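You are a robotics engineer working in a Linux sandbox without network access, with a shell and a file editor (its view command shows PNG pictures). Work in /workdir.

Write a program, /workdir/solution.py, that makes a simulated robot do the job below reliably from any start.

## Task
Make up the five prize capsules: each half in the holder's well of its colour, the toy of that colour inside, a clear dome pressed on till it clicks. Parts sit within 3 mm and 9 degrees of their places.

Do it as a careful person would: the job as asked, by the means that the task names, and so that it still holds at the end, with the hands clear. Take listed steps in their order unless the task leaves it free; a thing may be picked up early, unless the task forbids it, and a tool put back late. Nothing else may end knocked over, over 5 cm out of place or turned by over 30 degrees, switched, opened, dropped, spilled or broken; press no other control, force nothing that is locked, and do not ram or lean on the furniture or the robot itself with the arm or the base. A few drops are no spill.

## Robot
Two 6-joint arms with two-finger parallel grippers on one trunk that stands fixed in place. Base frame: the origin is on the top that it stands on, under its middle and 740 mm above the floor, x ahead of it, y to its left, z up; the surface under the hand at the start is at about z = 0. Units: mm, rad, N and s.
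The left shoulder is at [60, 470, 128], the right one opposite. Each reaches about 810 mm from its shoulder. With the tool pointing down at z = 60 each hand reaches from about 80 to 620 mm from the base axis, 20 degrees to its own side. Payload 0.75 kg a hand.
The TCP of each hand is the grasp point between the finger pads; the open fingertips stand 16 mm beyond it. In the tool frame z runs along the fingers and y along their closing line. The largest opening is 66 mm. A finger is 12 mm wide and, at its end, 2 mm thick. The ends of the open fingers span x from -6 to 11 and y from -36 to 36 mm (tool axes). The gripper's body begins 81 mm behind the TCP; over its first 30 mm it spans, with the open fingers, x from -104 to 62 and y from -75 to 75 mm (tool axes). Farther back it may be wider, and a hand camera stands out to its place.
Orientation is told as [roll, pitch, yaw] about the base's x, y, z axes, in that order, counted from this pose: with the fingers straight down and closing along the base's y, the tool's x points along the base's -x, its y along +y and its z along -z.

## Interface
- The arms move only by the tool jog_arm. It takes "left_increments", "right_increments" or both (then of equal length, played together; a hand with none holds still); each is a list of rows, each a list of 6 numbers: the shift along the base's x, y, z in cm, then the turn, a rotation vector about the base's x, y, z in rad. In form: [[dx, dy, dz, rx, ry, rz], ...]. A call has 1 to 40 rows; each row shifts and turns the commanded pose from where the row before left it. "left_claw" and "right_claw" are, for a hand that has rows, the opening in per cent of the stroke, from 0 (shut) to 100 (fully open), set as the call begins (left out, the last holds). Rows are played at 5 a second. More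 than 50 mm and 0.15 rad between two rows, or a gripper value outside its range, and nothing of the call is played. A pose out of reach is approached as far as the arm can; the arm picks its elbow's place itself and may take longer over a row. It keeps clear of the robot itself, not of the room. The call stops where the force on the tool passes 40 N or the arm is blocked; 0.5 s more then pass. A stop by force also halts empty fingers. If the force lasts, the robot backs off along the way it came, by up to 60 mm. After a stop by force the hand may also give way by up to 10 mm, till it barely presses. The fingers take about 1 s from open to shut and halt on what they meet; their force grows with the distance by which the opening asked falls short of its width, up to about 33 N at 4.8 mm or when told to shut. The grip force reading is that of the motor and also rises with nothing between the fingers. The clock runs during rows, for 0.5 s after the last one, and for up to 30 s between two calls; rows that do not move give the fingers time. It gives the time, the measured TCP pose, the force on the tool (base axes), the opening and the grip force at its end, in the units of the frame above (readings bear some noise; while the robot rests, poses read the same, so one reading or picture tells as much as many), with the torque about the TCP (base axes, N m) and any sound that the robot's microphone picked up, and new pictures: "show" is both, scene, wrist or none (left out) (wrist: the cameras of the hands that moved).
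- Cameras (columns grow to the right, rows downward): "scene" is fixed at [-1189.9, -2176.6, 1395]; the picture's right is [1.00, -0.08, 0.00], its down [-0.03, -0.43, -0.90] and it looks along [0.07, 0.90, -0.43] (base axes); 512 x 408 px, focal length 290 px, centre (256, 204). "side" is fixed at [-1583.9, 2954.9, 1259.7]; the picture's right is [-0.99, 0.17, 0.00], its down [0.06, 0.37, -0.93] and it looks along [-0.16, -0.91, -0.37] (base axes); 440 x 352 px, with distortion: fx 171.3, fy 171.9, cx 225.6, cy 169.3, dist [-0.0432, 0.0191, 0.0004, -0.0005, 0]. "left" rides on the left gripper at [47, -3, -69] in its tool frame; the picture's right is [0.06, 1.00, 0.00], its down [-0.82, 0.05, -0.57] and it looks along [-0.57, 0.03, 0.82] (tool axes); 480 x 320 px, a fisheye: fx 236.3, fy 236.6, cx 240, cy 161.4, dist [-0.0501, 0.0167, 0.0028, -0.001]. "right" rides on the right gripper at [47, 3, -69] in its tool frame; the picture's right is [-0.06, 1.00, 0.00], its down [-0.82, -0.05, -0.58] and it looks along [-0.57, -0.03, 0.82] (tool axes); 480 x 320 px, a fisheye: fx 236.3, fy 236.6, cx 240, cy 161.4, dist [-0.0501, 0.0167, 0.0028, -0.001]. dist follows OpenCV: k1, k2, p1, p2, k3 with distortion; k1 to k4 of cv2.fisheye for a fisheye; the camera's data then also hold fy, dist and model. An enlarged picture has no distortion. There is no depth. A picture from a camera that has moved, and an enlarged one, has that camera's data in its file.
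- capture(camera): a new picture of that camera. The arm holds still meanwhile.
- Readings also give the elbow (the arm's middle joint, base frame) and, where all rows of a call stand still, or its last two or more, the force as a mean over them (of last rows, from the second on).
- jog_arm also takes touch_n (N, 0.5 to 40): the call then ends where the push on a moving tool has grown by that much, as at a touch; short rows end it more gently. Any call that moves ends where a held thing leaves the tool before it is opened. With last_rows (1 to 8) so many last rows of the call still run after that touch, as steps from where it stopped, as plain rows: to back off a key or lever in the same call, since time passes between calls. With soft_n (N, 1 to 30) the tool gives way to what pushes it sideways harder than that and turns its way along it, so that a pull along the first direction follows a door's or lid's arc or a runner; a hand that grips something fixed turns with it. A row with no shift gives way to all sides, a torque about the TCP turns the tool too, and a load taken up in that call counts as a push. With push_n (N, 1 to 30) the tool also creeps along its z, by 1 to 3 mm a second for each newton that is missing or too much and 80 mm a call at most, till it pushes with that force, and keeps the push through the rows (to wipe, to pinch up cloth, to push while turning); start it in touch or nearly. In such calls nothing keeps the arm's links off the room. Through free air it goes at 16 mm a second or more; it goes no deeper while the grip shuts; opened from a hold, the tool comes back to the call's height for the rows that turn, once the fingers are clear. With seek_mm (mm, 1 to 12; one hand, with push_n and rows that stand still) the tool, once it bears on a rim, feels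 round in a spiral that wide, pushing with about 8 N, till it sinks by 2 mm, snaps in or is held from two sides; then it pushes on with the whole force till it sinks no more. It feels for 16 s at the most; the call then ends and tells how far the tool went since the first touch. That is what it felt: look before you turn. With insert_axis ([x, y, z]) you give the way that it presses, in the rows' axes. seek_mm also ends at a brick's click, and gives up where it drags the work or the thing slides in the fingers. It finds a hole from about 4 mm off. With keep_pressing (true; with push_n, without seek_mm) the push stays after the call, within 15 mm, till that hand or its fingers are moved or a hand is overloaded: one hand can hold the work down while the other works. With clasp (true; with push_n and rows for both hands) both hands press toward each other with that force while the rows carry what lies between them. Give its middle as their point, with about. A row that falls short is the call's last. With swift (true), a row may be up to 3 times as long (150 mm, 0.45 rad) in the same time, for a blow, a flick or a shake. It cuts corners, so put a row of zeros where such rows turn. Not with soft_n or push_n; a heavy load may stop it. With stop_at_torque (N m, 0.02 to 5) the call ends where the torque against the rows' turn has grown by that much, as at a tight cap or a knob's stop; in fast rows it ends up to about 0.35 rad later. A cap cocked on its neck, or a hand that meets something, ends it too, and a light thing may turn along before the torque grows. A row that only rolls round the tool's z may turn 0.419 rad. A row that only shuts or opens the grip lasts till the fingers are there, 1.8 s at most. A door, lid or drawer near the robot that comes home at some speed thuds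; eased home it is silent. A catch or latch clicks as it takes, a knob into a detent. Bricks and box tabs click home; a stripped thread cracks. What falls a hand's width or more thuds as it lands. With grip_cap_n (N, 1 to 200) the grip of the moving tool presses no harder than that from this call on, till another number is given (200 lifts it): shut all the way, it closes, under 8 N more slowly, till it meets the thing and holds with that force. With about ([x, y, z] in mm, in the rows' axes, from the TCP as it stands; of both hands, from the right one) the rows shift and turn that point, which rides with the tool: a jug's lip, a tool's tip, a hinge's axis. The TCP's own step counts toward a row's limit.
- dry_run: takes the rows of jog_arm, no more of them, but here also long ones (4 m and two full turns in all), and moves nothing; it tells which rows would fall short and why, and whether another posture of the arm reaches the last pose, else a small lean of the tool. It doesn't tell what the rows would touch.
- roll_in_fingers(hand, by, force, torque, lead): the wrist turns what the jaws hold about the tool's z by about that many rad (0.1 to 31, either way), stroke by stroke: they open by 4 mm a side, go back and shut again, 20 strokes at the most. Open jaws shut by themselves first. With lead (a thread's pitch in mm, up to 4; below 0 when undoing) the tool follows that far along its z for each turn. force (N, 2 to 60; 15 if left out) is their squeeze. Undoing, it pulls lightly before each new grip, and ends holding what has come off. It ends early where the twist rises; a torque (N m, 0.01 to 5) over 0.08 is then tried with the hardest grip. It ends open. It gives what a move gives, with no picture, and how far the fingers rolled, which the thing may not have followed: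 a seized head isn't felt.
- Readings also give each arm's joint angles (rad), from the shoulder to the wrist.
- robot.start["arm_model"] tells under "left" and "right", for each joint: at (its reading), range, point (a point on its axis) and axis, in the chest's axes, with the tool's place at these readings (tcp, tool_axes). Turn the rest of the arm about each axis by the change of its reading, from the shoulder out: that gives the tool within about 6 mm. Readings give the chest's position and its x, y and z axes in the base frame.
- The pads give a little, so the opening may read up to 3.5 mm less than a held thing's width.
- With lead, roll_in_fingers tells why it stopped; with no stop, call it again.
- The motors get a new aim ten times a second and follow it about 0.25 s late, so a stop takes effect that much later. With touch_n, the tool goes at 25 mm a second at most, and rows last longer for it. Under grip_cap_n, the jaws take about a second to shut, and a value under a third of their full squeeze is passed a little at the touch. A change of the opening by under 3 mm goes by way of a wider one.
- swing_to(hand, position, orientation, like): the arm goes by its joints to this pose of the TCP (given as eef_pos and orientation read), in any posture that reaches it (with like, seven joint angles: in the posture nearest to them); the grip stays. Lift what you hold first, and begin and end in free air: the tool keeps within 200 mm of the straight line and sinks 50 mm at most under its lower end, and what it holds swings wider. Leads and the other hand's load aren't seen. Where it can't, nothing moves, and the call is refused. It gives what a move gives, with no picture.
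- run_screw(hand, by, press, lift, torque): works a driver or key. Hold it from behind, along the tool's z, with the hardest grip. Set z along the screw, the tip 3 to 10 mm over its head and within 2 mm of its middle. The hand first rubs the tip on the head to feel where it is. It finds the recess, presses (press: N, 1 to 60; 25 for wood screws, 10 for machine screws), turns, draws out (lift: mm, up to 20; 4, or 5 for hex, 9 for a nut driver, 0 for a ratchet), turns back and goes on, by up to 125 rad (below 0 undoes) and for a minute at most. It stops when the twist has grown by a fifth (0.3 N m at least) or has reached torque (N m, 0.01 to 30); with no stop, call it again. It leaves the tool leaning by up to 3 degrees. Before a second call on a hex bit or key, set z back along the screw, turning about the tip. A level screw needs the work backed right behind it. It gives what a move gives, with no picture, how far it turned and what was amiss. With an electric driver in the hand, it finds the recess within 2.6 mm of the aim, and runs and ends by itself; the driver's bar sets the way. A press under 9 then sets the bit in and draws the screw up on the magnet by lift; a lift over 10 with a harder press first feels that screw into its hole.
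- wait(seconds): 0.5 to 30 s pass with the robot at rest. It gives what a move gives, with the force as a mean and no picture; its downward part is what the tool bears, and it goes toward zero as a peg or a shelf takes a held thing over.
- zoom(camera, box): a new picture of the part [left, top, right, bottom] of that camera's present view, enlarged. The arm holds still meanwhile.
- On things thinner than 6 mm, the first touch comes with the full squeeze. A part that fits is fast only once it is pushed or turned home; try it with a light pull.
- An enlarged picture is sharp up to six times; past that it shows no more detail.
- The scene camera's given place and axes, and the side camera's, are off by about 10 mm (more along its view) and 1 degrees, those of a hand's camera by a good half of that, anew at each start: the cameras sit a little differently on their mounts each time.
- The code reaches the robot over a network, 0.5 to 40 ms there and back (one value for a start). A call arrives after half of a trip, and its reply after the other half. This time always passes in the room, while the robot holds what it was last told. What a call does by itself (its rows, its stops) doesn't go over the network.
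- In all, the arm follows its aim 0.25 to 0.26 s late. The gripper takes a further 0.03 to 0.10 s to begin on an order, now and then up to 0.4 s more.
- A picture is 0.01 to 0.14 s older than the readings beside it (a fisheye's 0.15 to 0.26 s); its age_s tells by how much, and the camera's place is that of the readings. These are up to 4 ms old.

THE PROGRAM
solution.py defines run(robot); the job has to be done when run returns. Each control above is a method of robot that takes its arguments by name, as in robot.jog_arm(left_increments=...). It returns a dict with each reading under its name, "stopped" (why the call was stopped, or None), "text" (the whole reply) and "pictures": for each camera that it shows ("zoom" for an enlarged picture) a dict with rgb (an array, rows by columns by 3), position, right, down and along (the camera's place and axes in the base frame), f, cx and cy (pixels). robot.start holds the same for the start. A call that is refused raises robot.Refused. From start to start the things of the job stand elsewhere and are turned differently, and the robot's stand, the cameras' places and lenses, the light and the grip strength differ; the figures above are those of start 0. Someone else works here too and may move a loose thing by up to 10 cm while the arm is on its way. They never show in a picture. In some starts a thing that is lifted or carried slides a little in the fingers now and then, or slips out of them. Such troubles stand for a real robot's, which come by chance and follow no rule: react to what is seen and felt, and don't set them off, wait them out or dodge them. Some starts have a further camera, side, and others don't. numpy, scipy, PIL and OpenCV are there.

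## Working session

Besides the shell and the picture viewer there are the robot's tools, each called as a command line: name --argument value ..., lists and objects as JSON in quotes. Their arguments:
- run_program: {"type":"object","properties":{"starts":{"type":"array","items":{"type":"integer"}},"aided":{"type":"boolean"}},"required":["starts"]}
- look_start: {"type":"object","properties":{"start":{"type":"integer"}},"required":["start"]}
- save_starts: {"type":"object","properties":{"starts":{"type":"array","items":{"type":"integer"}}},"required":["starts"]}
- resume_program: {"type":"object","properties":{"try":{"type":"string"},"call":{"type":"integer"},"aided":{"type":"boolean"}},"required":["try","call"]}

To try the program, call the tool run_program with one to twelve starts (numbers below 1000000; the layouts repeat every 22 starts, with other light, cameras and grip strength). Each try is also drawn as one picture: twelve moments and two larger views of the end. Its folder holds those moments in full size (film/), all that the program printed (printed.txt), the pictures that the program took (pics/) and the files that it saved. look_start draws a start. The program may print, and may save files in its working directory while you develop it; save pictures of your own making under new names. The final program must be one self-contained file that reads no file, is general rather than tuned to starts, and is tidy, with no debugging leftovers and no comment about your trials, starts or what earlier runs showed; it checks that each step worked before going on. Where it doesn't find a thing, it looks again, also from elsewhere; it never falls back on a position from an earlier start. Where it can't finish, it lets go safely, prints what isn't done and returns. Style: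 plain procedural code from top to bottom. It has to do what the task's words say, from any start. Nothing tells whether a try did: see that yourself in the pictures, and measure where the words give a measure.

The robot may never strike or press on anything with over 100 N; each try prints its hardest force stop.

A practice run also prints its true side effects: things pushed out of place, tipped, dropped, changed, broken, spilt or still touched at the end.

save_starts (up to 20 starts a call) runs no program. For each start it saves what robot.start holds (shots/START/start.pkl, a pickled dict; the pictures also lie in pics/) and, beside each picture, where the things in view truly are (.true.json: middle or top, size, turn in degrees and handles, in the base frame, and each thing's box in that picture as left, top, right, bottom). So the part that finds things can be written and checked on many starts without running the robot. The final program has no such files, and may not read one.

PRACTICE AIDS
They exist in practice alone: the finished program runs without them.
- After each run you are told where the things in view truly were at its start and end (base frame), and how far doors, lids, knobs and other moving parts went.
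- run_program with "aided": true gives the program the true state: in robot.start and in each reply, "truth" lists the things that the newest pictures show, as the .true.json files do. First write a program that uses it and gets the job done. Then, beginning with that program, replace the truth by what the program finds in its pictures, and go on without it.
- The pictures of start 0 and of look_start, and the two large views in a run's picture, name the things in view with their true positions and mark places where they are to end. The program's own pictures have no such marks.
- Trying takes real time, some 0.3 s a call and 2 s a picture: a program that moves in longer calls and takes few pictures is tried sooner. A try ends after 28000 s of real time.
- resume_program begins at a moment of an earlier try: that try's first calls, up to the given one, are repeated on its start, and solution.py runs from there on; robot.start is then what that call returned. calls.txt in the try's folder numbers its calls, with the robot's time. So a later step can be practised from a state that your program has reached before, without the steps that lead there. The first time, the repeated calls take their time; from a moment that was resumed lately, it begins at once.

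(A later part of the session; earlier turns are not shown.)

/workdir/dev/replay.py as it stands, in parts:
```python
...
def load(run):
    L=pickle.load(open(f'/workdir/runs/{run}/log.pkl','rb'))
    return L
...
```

View /workdir/v/b.png

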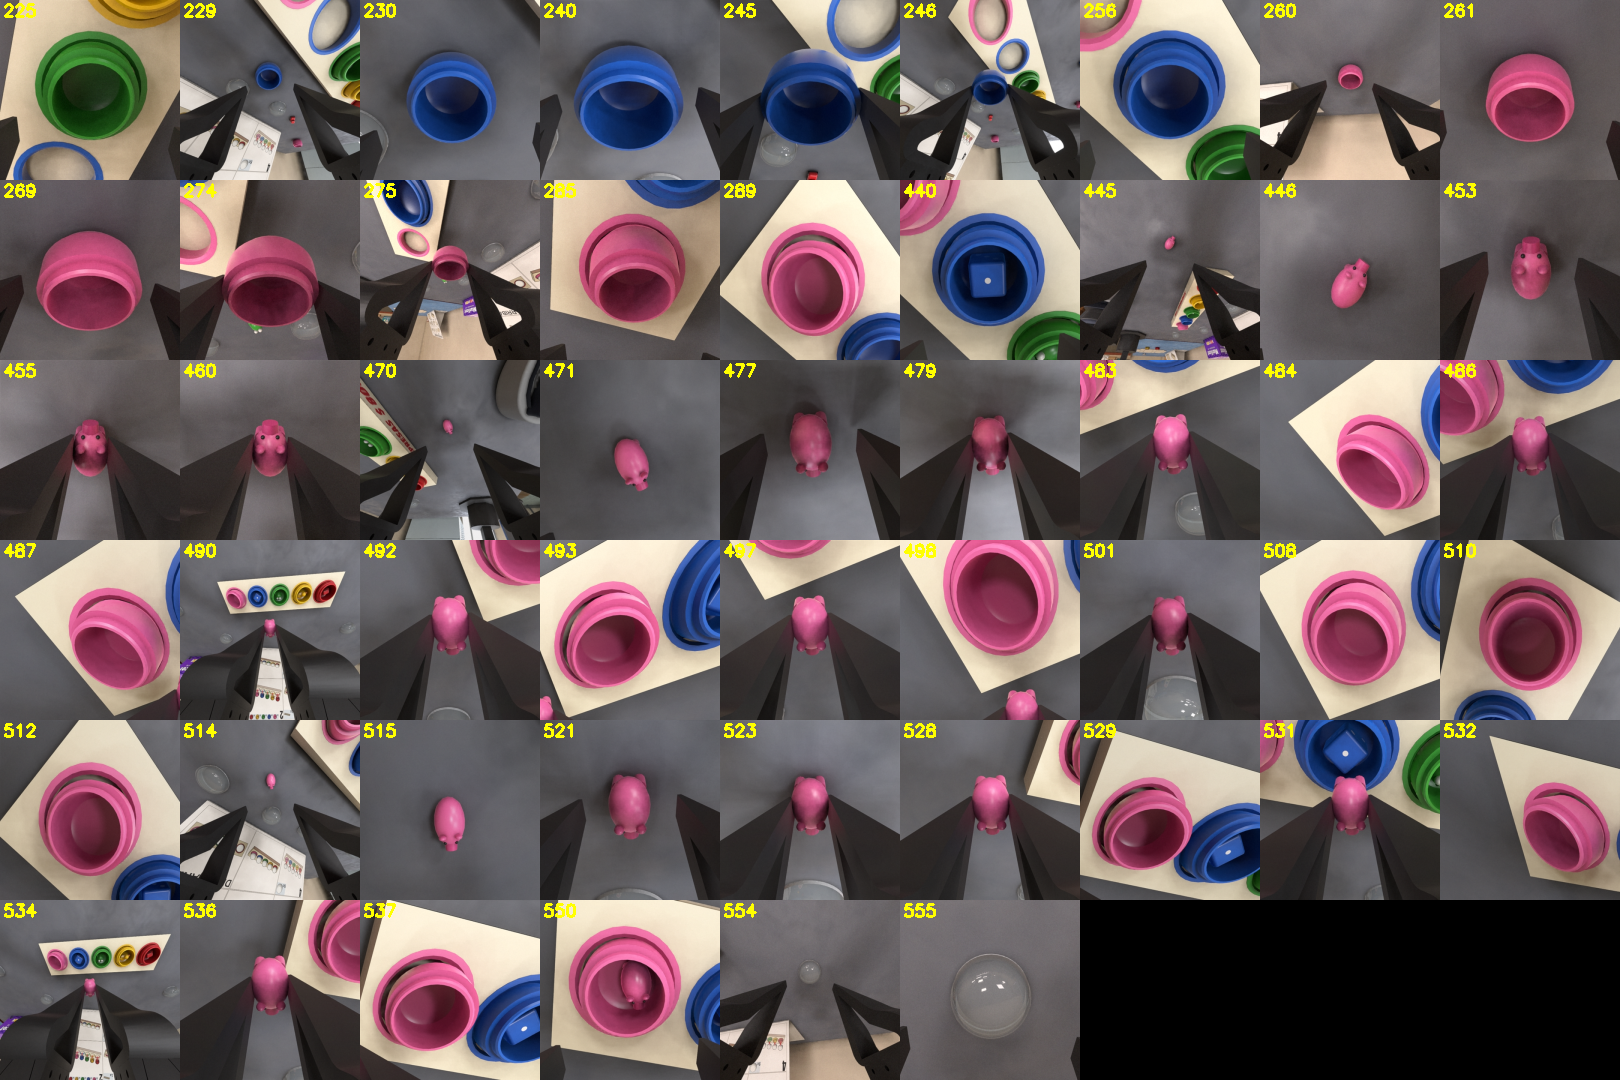

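View /workdir/v/a.png

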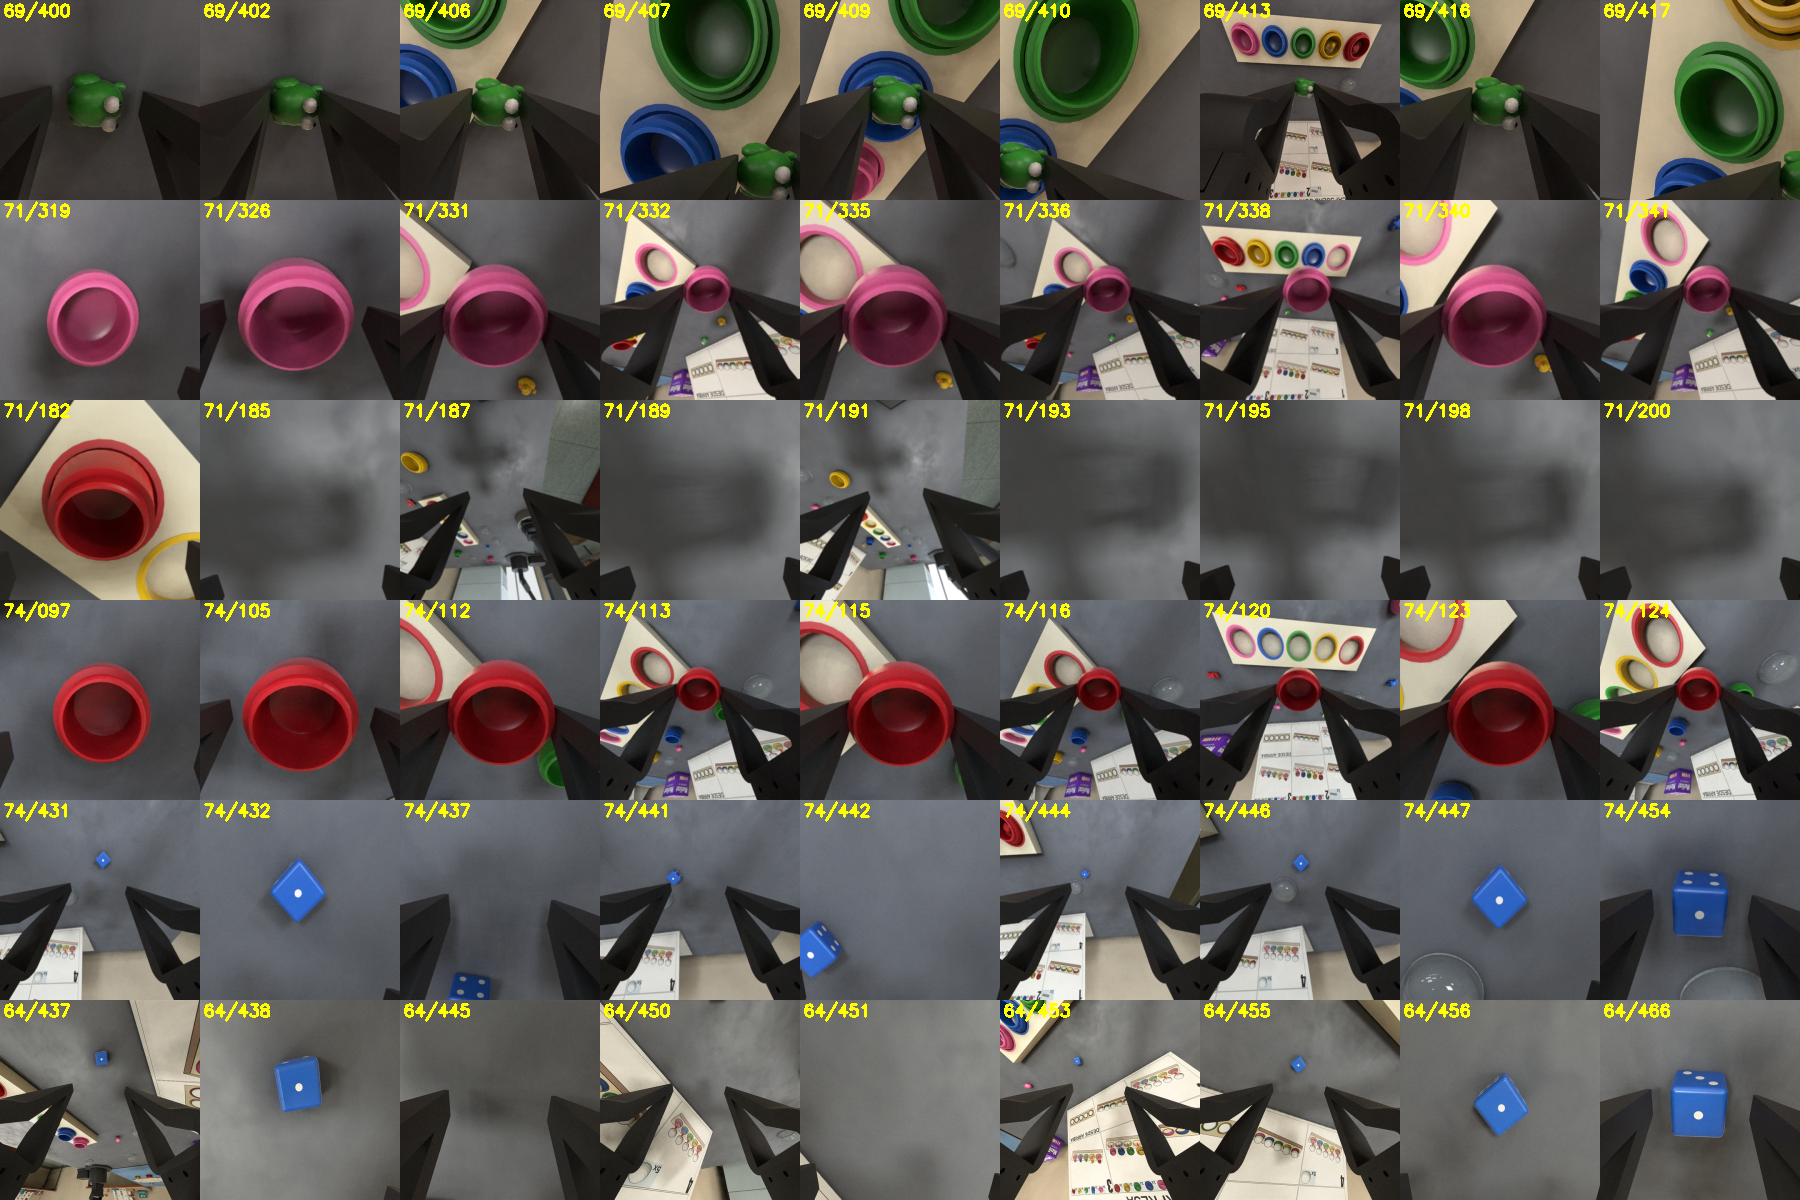

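```bash
cd /workdir && md5sum solution.py && wc -l solution.py && python3 -c "import ast;ast.parse(open('solution.py').read());print('parses')" && grep -n "open(\|pickle\|truth\|imwrite\|np.save\|np.load" solution.py; ls; ls -dt */ | head -20; ls dev | head -100
```

```text
dd9f667aee94440fea48e5d0dc6a8bba  solution.py
1699 solution.py
parses
__pycache__
dev
pics
runs
shots
solution.py
start0
v
dev/
runs/
__pycache__/
v/
shots/
pics/
start0/
005_start0.fit
005_start13.fit
005_start5.fit
build.sh
cal.py
dl
e2.py
e3.py
e60.py
e61.py
e62.py
e_dry.py
e_grip.py
ed1.py
ed2.py
ed3.py
ed4.py
edit.py
fin.py
fin2.py
fn.sh
fr.py
fr2.py
geo.py
head.py
hfit.py
kin.py
lib.py
mkres.py
mont.py
replay.py
s22.pkl
sm
src
src_v1
src_v2
src_v3
states.py
t1.py
t10.py
t11.py
t12.py
t13.py
t14.py
t15.py
t16.py
t17.py
t18.py
t19.py
t2.py
t20.py
t21.py
t22.py
t23.py
t24.py
t25.py
t26.py
t27.py
t28.py
t29.py
t3.py
t30.py
t31.py
t32.py
t33.py
t34.py
t35.py
t36.py
t37.py
t38.py
t4.py
t40.py
t41.py
t42.py
t43.py
t44.py
t45.py
t46.py
t47.py
t5.py
t50.py
t51.py
t52.py
t53.py
t54.py
t55.py
t56.py
t57.py
t58.py
t59.py
t6.py
t60.py
t61.py
t62.py
t63.py
t7.py
t8.py
t9.py
vis.py
x1.py
```

```bash
cd /workdir && cat dev/t60.py; echo ------; cat dev/t61.py; echo -----; ls start0 start0/pics
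```

```text
import sys,glob,cv2,json,numpy as np
H={9:(280,-67,-90),10:(133,-15,94),11:(163,64,-77),12:(205,73,-95),13:(266,106,-90),14:(278,74,-93),15:(275,34,-81),16:(318,77,86),17:(239,44,90),18:(357,37,-89),19:(315,20,-90),
   0:(317,51,-91),1:(310,5,86),2:(315,70,-90),3:(258,71,-89),4:(280,33,-89),5:(341,-13,93),6:(255,47,-93),7:(363,-47,1),8:(264,91,-94)}
for s in (20,21):
    t=[x for x in json.load(open(f'/workdir/shots/{s}/pics/000_left.true.json'))['things'] if 'holder' in x['name']][0]; H[s]=(*t['centre'][:2],t['yaw'])
rows=[]
for r in sorted(glob.glob('/workdir/runs/%s_*'%sys.argv[1])):
    s=int(r.split('start')[1]); x,y,a=H[s%22]; a=np.radians(a)
    wells=np.array([[x+66*k*np.cos(a),y+66*k*np.sin(a)] for k in range(-2,3)]); last={}
    for f in sorted(glob.glob(r+'/pics/*_zoom.json'),key=lambda f:int(f.split('/')[-1].split('_')[0])):
        c=json.load(open(f)); p=np.array(c['position'])
        d=np.array(c['along'])+np.array(c['right'])*(240-c['cx'])/c['f']+np.array(c['down'])*(240-c['cy'])/c['f']
        q=(p+d*(38-p[2])/d[2])[:2]; k=np.linalg.norm(wells-q,axis=1)
        if k.min()<30 and c['f']>600: last[k.argmin()]=f
    row=[]
    for k in range(5):
        im=cv2.resize(cv2.imread(last[k][:-4]+'png'),(170,170),interpolation=cv2.INTER_AREA)
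        cv2.putText(im,'%d/%s'%(s,last[k].split('/')[-1][:3]),(2,14),0,.5,(255,255,0),2); row.append(im)
    rows.append(np.hstack(row))
if len(rows)%2: rows.append(rows[0]*0)
cv2.imwrite('/workdir/v/a.png',np.vstack([np.hstack(rows[k:k+2]) for k in range(0,len(rows),2)]))
------
import sys,glob,json,numpy as np,re
def wides(r):
    out=[]; seen=False
    for f in sorted(glob.glob(r+'/pics/*_zoom.json'),key=lambda f:int(f.split('/')[-1].split('_')[0])):
        c=json.load(open(f)); n=int(f.split('/')[-1].split('_')[0])
        seen|=c['f']>400
        if seen and c['f']<400 and c['position'][2]>192: out.append((n,*np.round(c['position']).astype(int).tolist()))
    return out
for b in sys.argv[1:]:
    for r in sorted(glob.glob('/workdir/runs/%s_*'%b)): print(r[-11:],wides(r))
-----
start0:
pics

start0/pics:
000_left.json
000_left.png
000_right.json
000_right.png
000_scene.json
000_scene.png
000_side.json
000_side.png
```

```bash
cd /workdir && ls runs | tail -30; r=$(ls -d runs/*start74* | tail -1); ls $r; ls shots/0 shots/0/pics; python3 -c "
import json
t=json.load(open('shots/0/pics/000_left.true.json'))
print(t.keys())
for x in t['things']: print(x)
for k in t:
    if k!='things': print(k,t[k])
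"
```

```text
022_start45
022_start46
022_start47
022_start48
022_start49
022_start50
022_start51
022_start52
023_start53
023_start54
023_start55
023_start56
023_start57
023_start58
023_start59
023_start60
023_start61
023_start62
023_start63
024_start64
024_start65
024_start66
024_start67
024_start68
024_start69
024_start70
024_start71
024_start72
024_start73
024_start74
calls.txt
film
film.png
pics
printed.txt
solution.py
shots/0:
pics
start.pkl

shots/0/pics:
000_left.json
000_left.png
000_left.true.json
000_right.json
000_right.png
000_right.true.json
000_scene.json
000_scene.png
000_scene.true.json
000_side.json
000_side.png
000_side.true.json
dict_keys(['time_s', 'things'])
{'name': 'capsule holder', 'centre': [317.0, 51.0, 14.0], 'size': [340.0, 90.0, 27.0], 'yaw': -91.0, 'tilt': 0, 'foot_top_z': [0.0, 27.0], 'box': [81, 38, 290, 126]}
{'name': 'capsule half', 'centre': [414.0, -278.0, 16.0], 'size': [49.0, 49.0, 32.0], 'yaw': -11.0, 'tilt': 0, 'foot_top_z': [0.0, 32.0], 'box': [44, 110, 63, 133]}
{'name': 'toy car', 'centre': [476.0, 255.0, 9.0], 'size': [29.0, 16.0, 18.0], 'yaw': -117.0, 'tilt': 0, 'foot_top_z': [0.0, 18.0], 'box': [279, 167, 294, 181]}
{'name': 'capsule half', 'centre': [442.0, -43.0, 16.0], 'size': [49.0, 49.0, 32.0], 'yaw': 50.0, 'tilt': 0, 'foot_top_z': [0.0, 32.0]}
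{'name': 'toy duck', 'centre': [259.0, -158.0, 11.0], 'size': [30.0, 18.0, 22.0], 'yaw': 98.0, 'tilt': 0, 'foot_top_z': [0.0, 23.0], 'box': [75, 44, 89, 57]}
{'name': 'capsule half', 'centre': [490.0, 66.0, 16.0], 'size': [49.0, 49.0, 32.0], 'yaw': -153.0, 'tilt': 0, 'foot_top_z': [0.0, 32.0], 'box': [171, 157, 198, 185]}
{'name': 'toy frog', 'centre': [409.0, 38.0, 9.0], 'size': [23.0, 22.0, 18.0], 'yaw': -46.0, 'tilt': 0, 'foot_top_z': [0.0, 18.0], 'box': [170, 119, 178, 132]}
{'name': 'capsule half', 'centre': [300.0, 426.0, 16.0], 'size': [49.0, 49.0, 32.0], 'yaw': -7.0, 'tilt': 0, 'foot_top_z': [0.0, 32.0], 'box': [382, 85, 412, 119]}
{'name': 'toy die', 'centre': [527.0, 149.0, 10.0], 'size': [19.0, 19.0, 19.0], 'yaw': 111.0, 'tilt': 0, 'foot_top_z': [0.0, 19.0], 'box': [220, 184, 233, 198]}
{'name': 'capsule half', 'centre': [225.0, 303.0, 16.0], 'size': [49.0, 49.0, 32.0], 'yaw': -10.0, 'tilt': 0, 'foot_top_z': [0.0, 32.0], 'box': [323, 22, 362, 59]}
{'name': 'toy pig', 'centre': [280.0, -208.0, 10.0], 'size': [27.0, 16.0, 20.0], 'yaw': 96.0, 'tilt': 0, 'foot_top_z': [0.0, 21.0], 'box': [61, 57, 73, 69]}
{'name': 'capsule dome', 'centre': [319.0, -293.0, 13.0], 'size': [49.0, 49.0, 26.0], 'yaw': 67.0, 'tilt': 0, 'foot_top_z': [0.0, 26.0], 'box': [35, 69, 58, 96]}
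{'name': 'capsule dome', 'centre': [531.0, -104.0, 13.0], 'size': [49.0, 49.0, 26.0], 'yaw': 146.0, 'tilt': 0, 'foot_top_z': [0.0, 26.0]}
{'name': 'capsule dome', 'centre': [495.0, -186.0, 13.0], 'size': [49.0, 49.0, 26.0], 'yaw': -22.0, 'tilt': 0, 'foot_top_z': [0.0, 26.0]}
{'name': 'capsule dome', 'centre': [438.0, 458.0, 13.0], 'size': [49.0, 49.0, 26.0], 'yaw': -170.0, 'tilt': 0, 'foot_top_z': [0.0, 26.0]}
{'name': 'capsule dome', 'centre': [474.0, 316.0, 13.0], 'size': [49.0, 49.0, 26.0], 'yaw': -80.0, 'tilt': 0, 'foot_top_z': [0.0, 26.0], 'box': [304, 165, 330, 191]}
time_s 0.0
```

View /workdir/start0/pics/000_left.png

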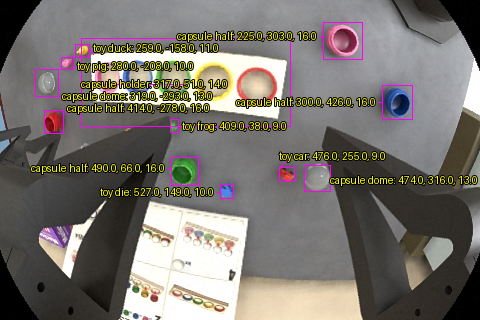

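View /workdir/runs/024_start74/film.png

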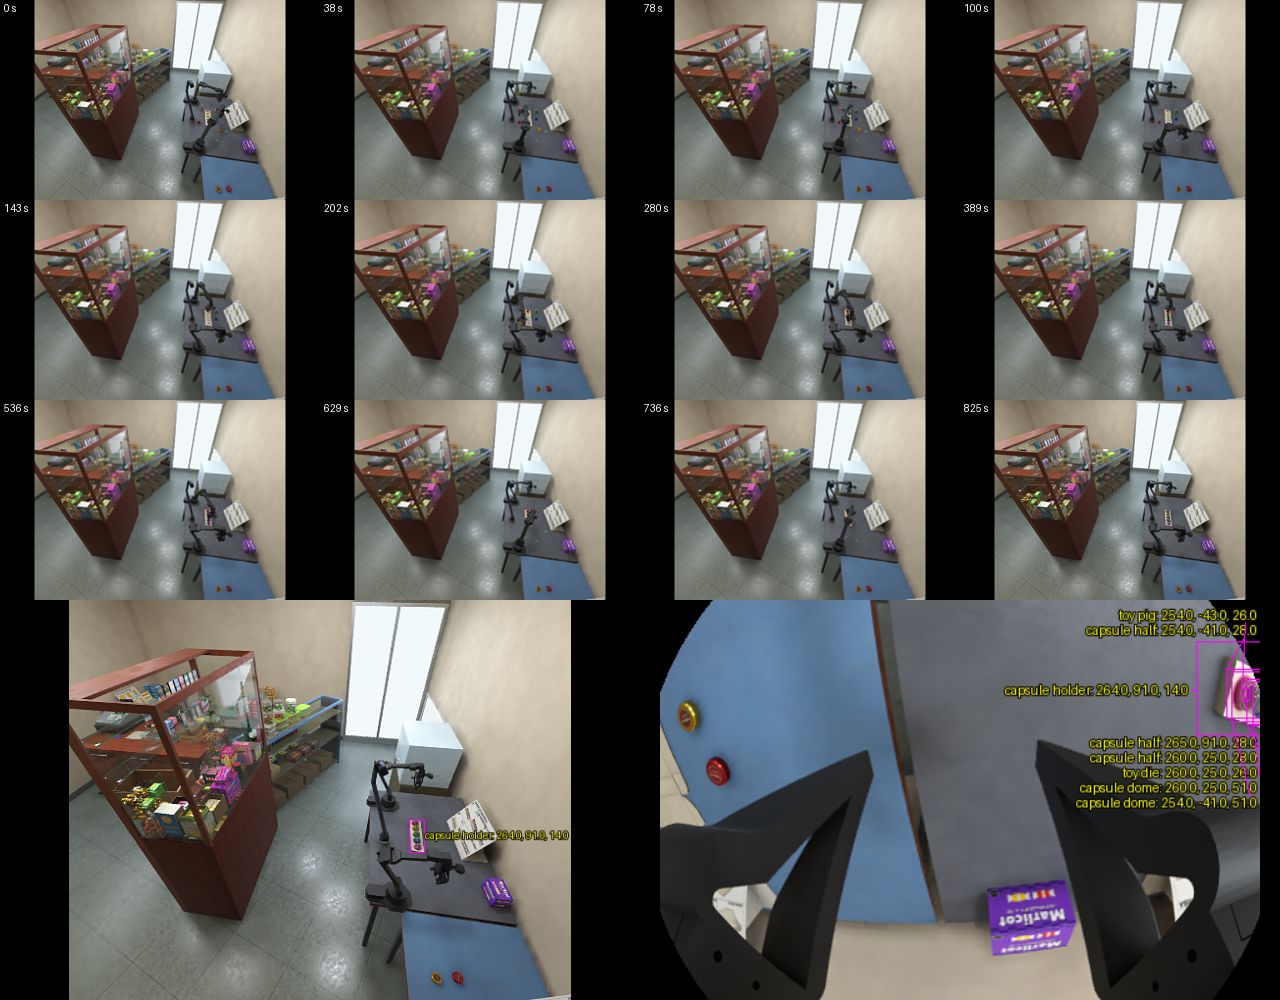

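```bash
cd /workdir && for r in runs/023_* runs/024_*; do echo "$r $(md5sum < $r/solution.py | cut -c1-8) printed=$(wc -c < $r/printed.txt) calls=$(wc -l < $r/calls.txt) last: $(tail -1 $r/calls.txt | cut -c1-90)"; done
```

```text
runs/023_start53 dd9f667a printed=0 calls=634 last: 634 814.5 s jog_arm
runs/023_start54 dd9f667a printed=0 calls=522 last: 522 672.2 s jog_arm
runs/023_start55 dd9f667a printed=0 calls=585 last: 585 785.5 s jog_arm
runs/023_start56 dd9f667a printed=0 calls=748 last: 748 998.0 s jog_arm
runs/023_start57 dd9f667a printed=0 calls=547 last: 547 711.2 s jog_arm
runs/023_start58 dd9f667a printed=0 calls=590 last: 590 780.2 s jog_arm
runs/023_start59 dd9f667a printed=0 calls=671 last: 671 893.6 s jog_arm
runs/023_start60 dd9f667a printed=0 calls=526 last: 526 668.9 s jog_arm
runs/023_start61 dd9f667a printed=0 calls=604 last: 604 800.2 s jog_arm
runs/023_start62 dd9f667a printed=0 calls=649 last: 649 874.8 s jog_arm
runs/023_start63 dd9f667a printed=0 calls=558 last: 558 752.4 s jog_arm
runs/024_start64 dd9f667a printed=0 calls=631 last: 631 841.4 s jog_arm
runs/024_start65 dd9f667a printed=0 calls=604 last: 604 799.9 s jog_arm
runs/024_start66 dd9f667a printed=0 calls=573 last: 573 765.1 s jog_arm
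runs/024_start67 dd9f667a printed=0 calls=530 last: 530 694.6 s jog_arm
runs/024_start68 dd9f667a printed=0 calls=626 last: 626 829.4 s jog_arm
runs/024_start69 dd9f667a printed=0 calls=600 last: 600 811.4 s jog_arm
runs/024_start70 dd9f667a printed=0 calls=596 last: 596 805.0 s jog_arm
runs/024_start71 dd9f667a printed=0 calls=682 last: 682 905.6 s jog_arm
runs/024_start72 dd9f667a printed=0 calls=617 last: 617 823.8 s jog_arm
runs/024_start73 dd9f667a printed=0 calls=641 last: 641 866.3 s jog_arm
runs/024_start74 dd9f667a printed=0 calls=649 last: 649 825.5 s jog_arm
```

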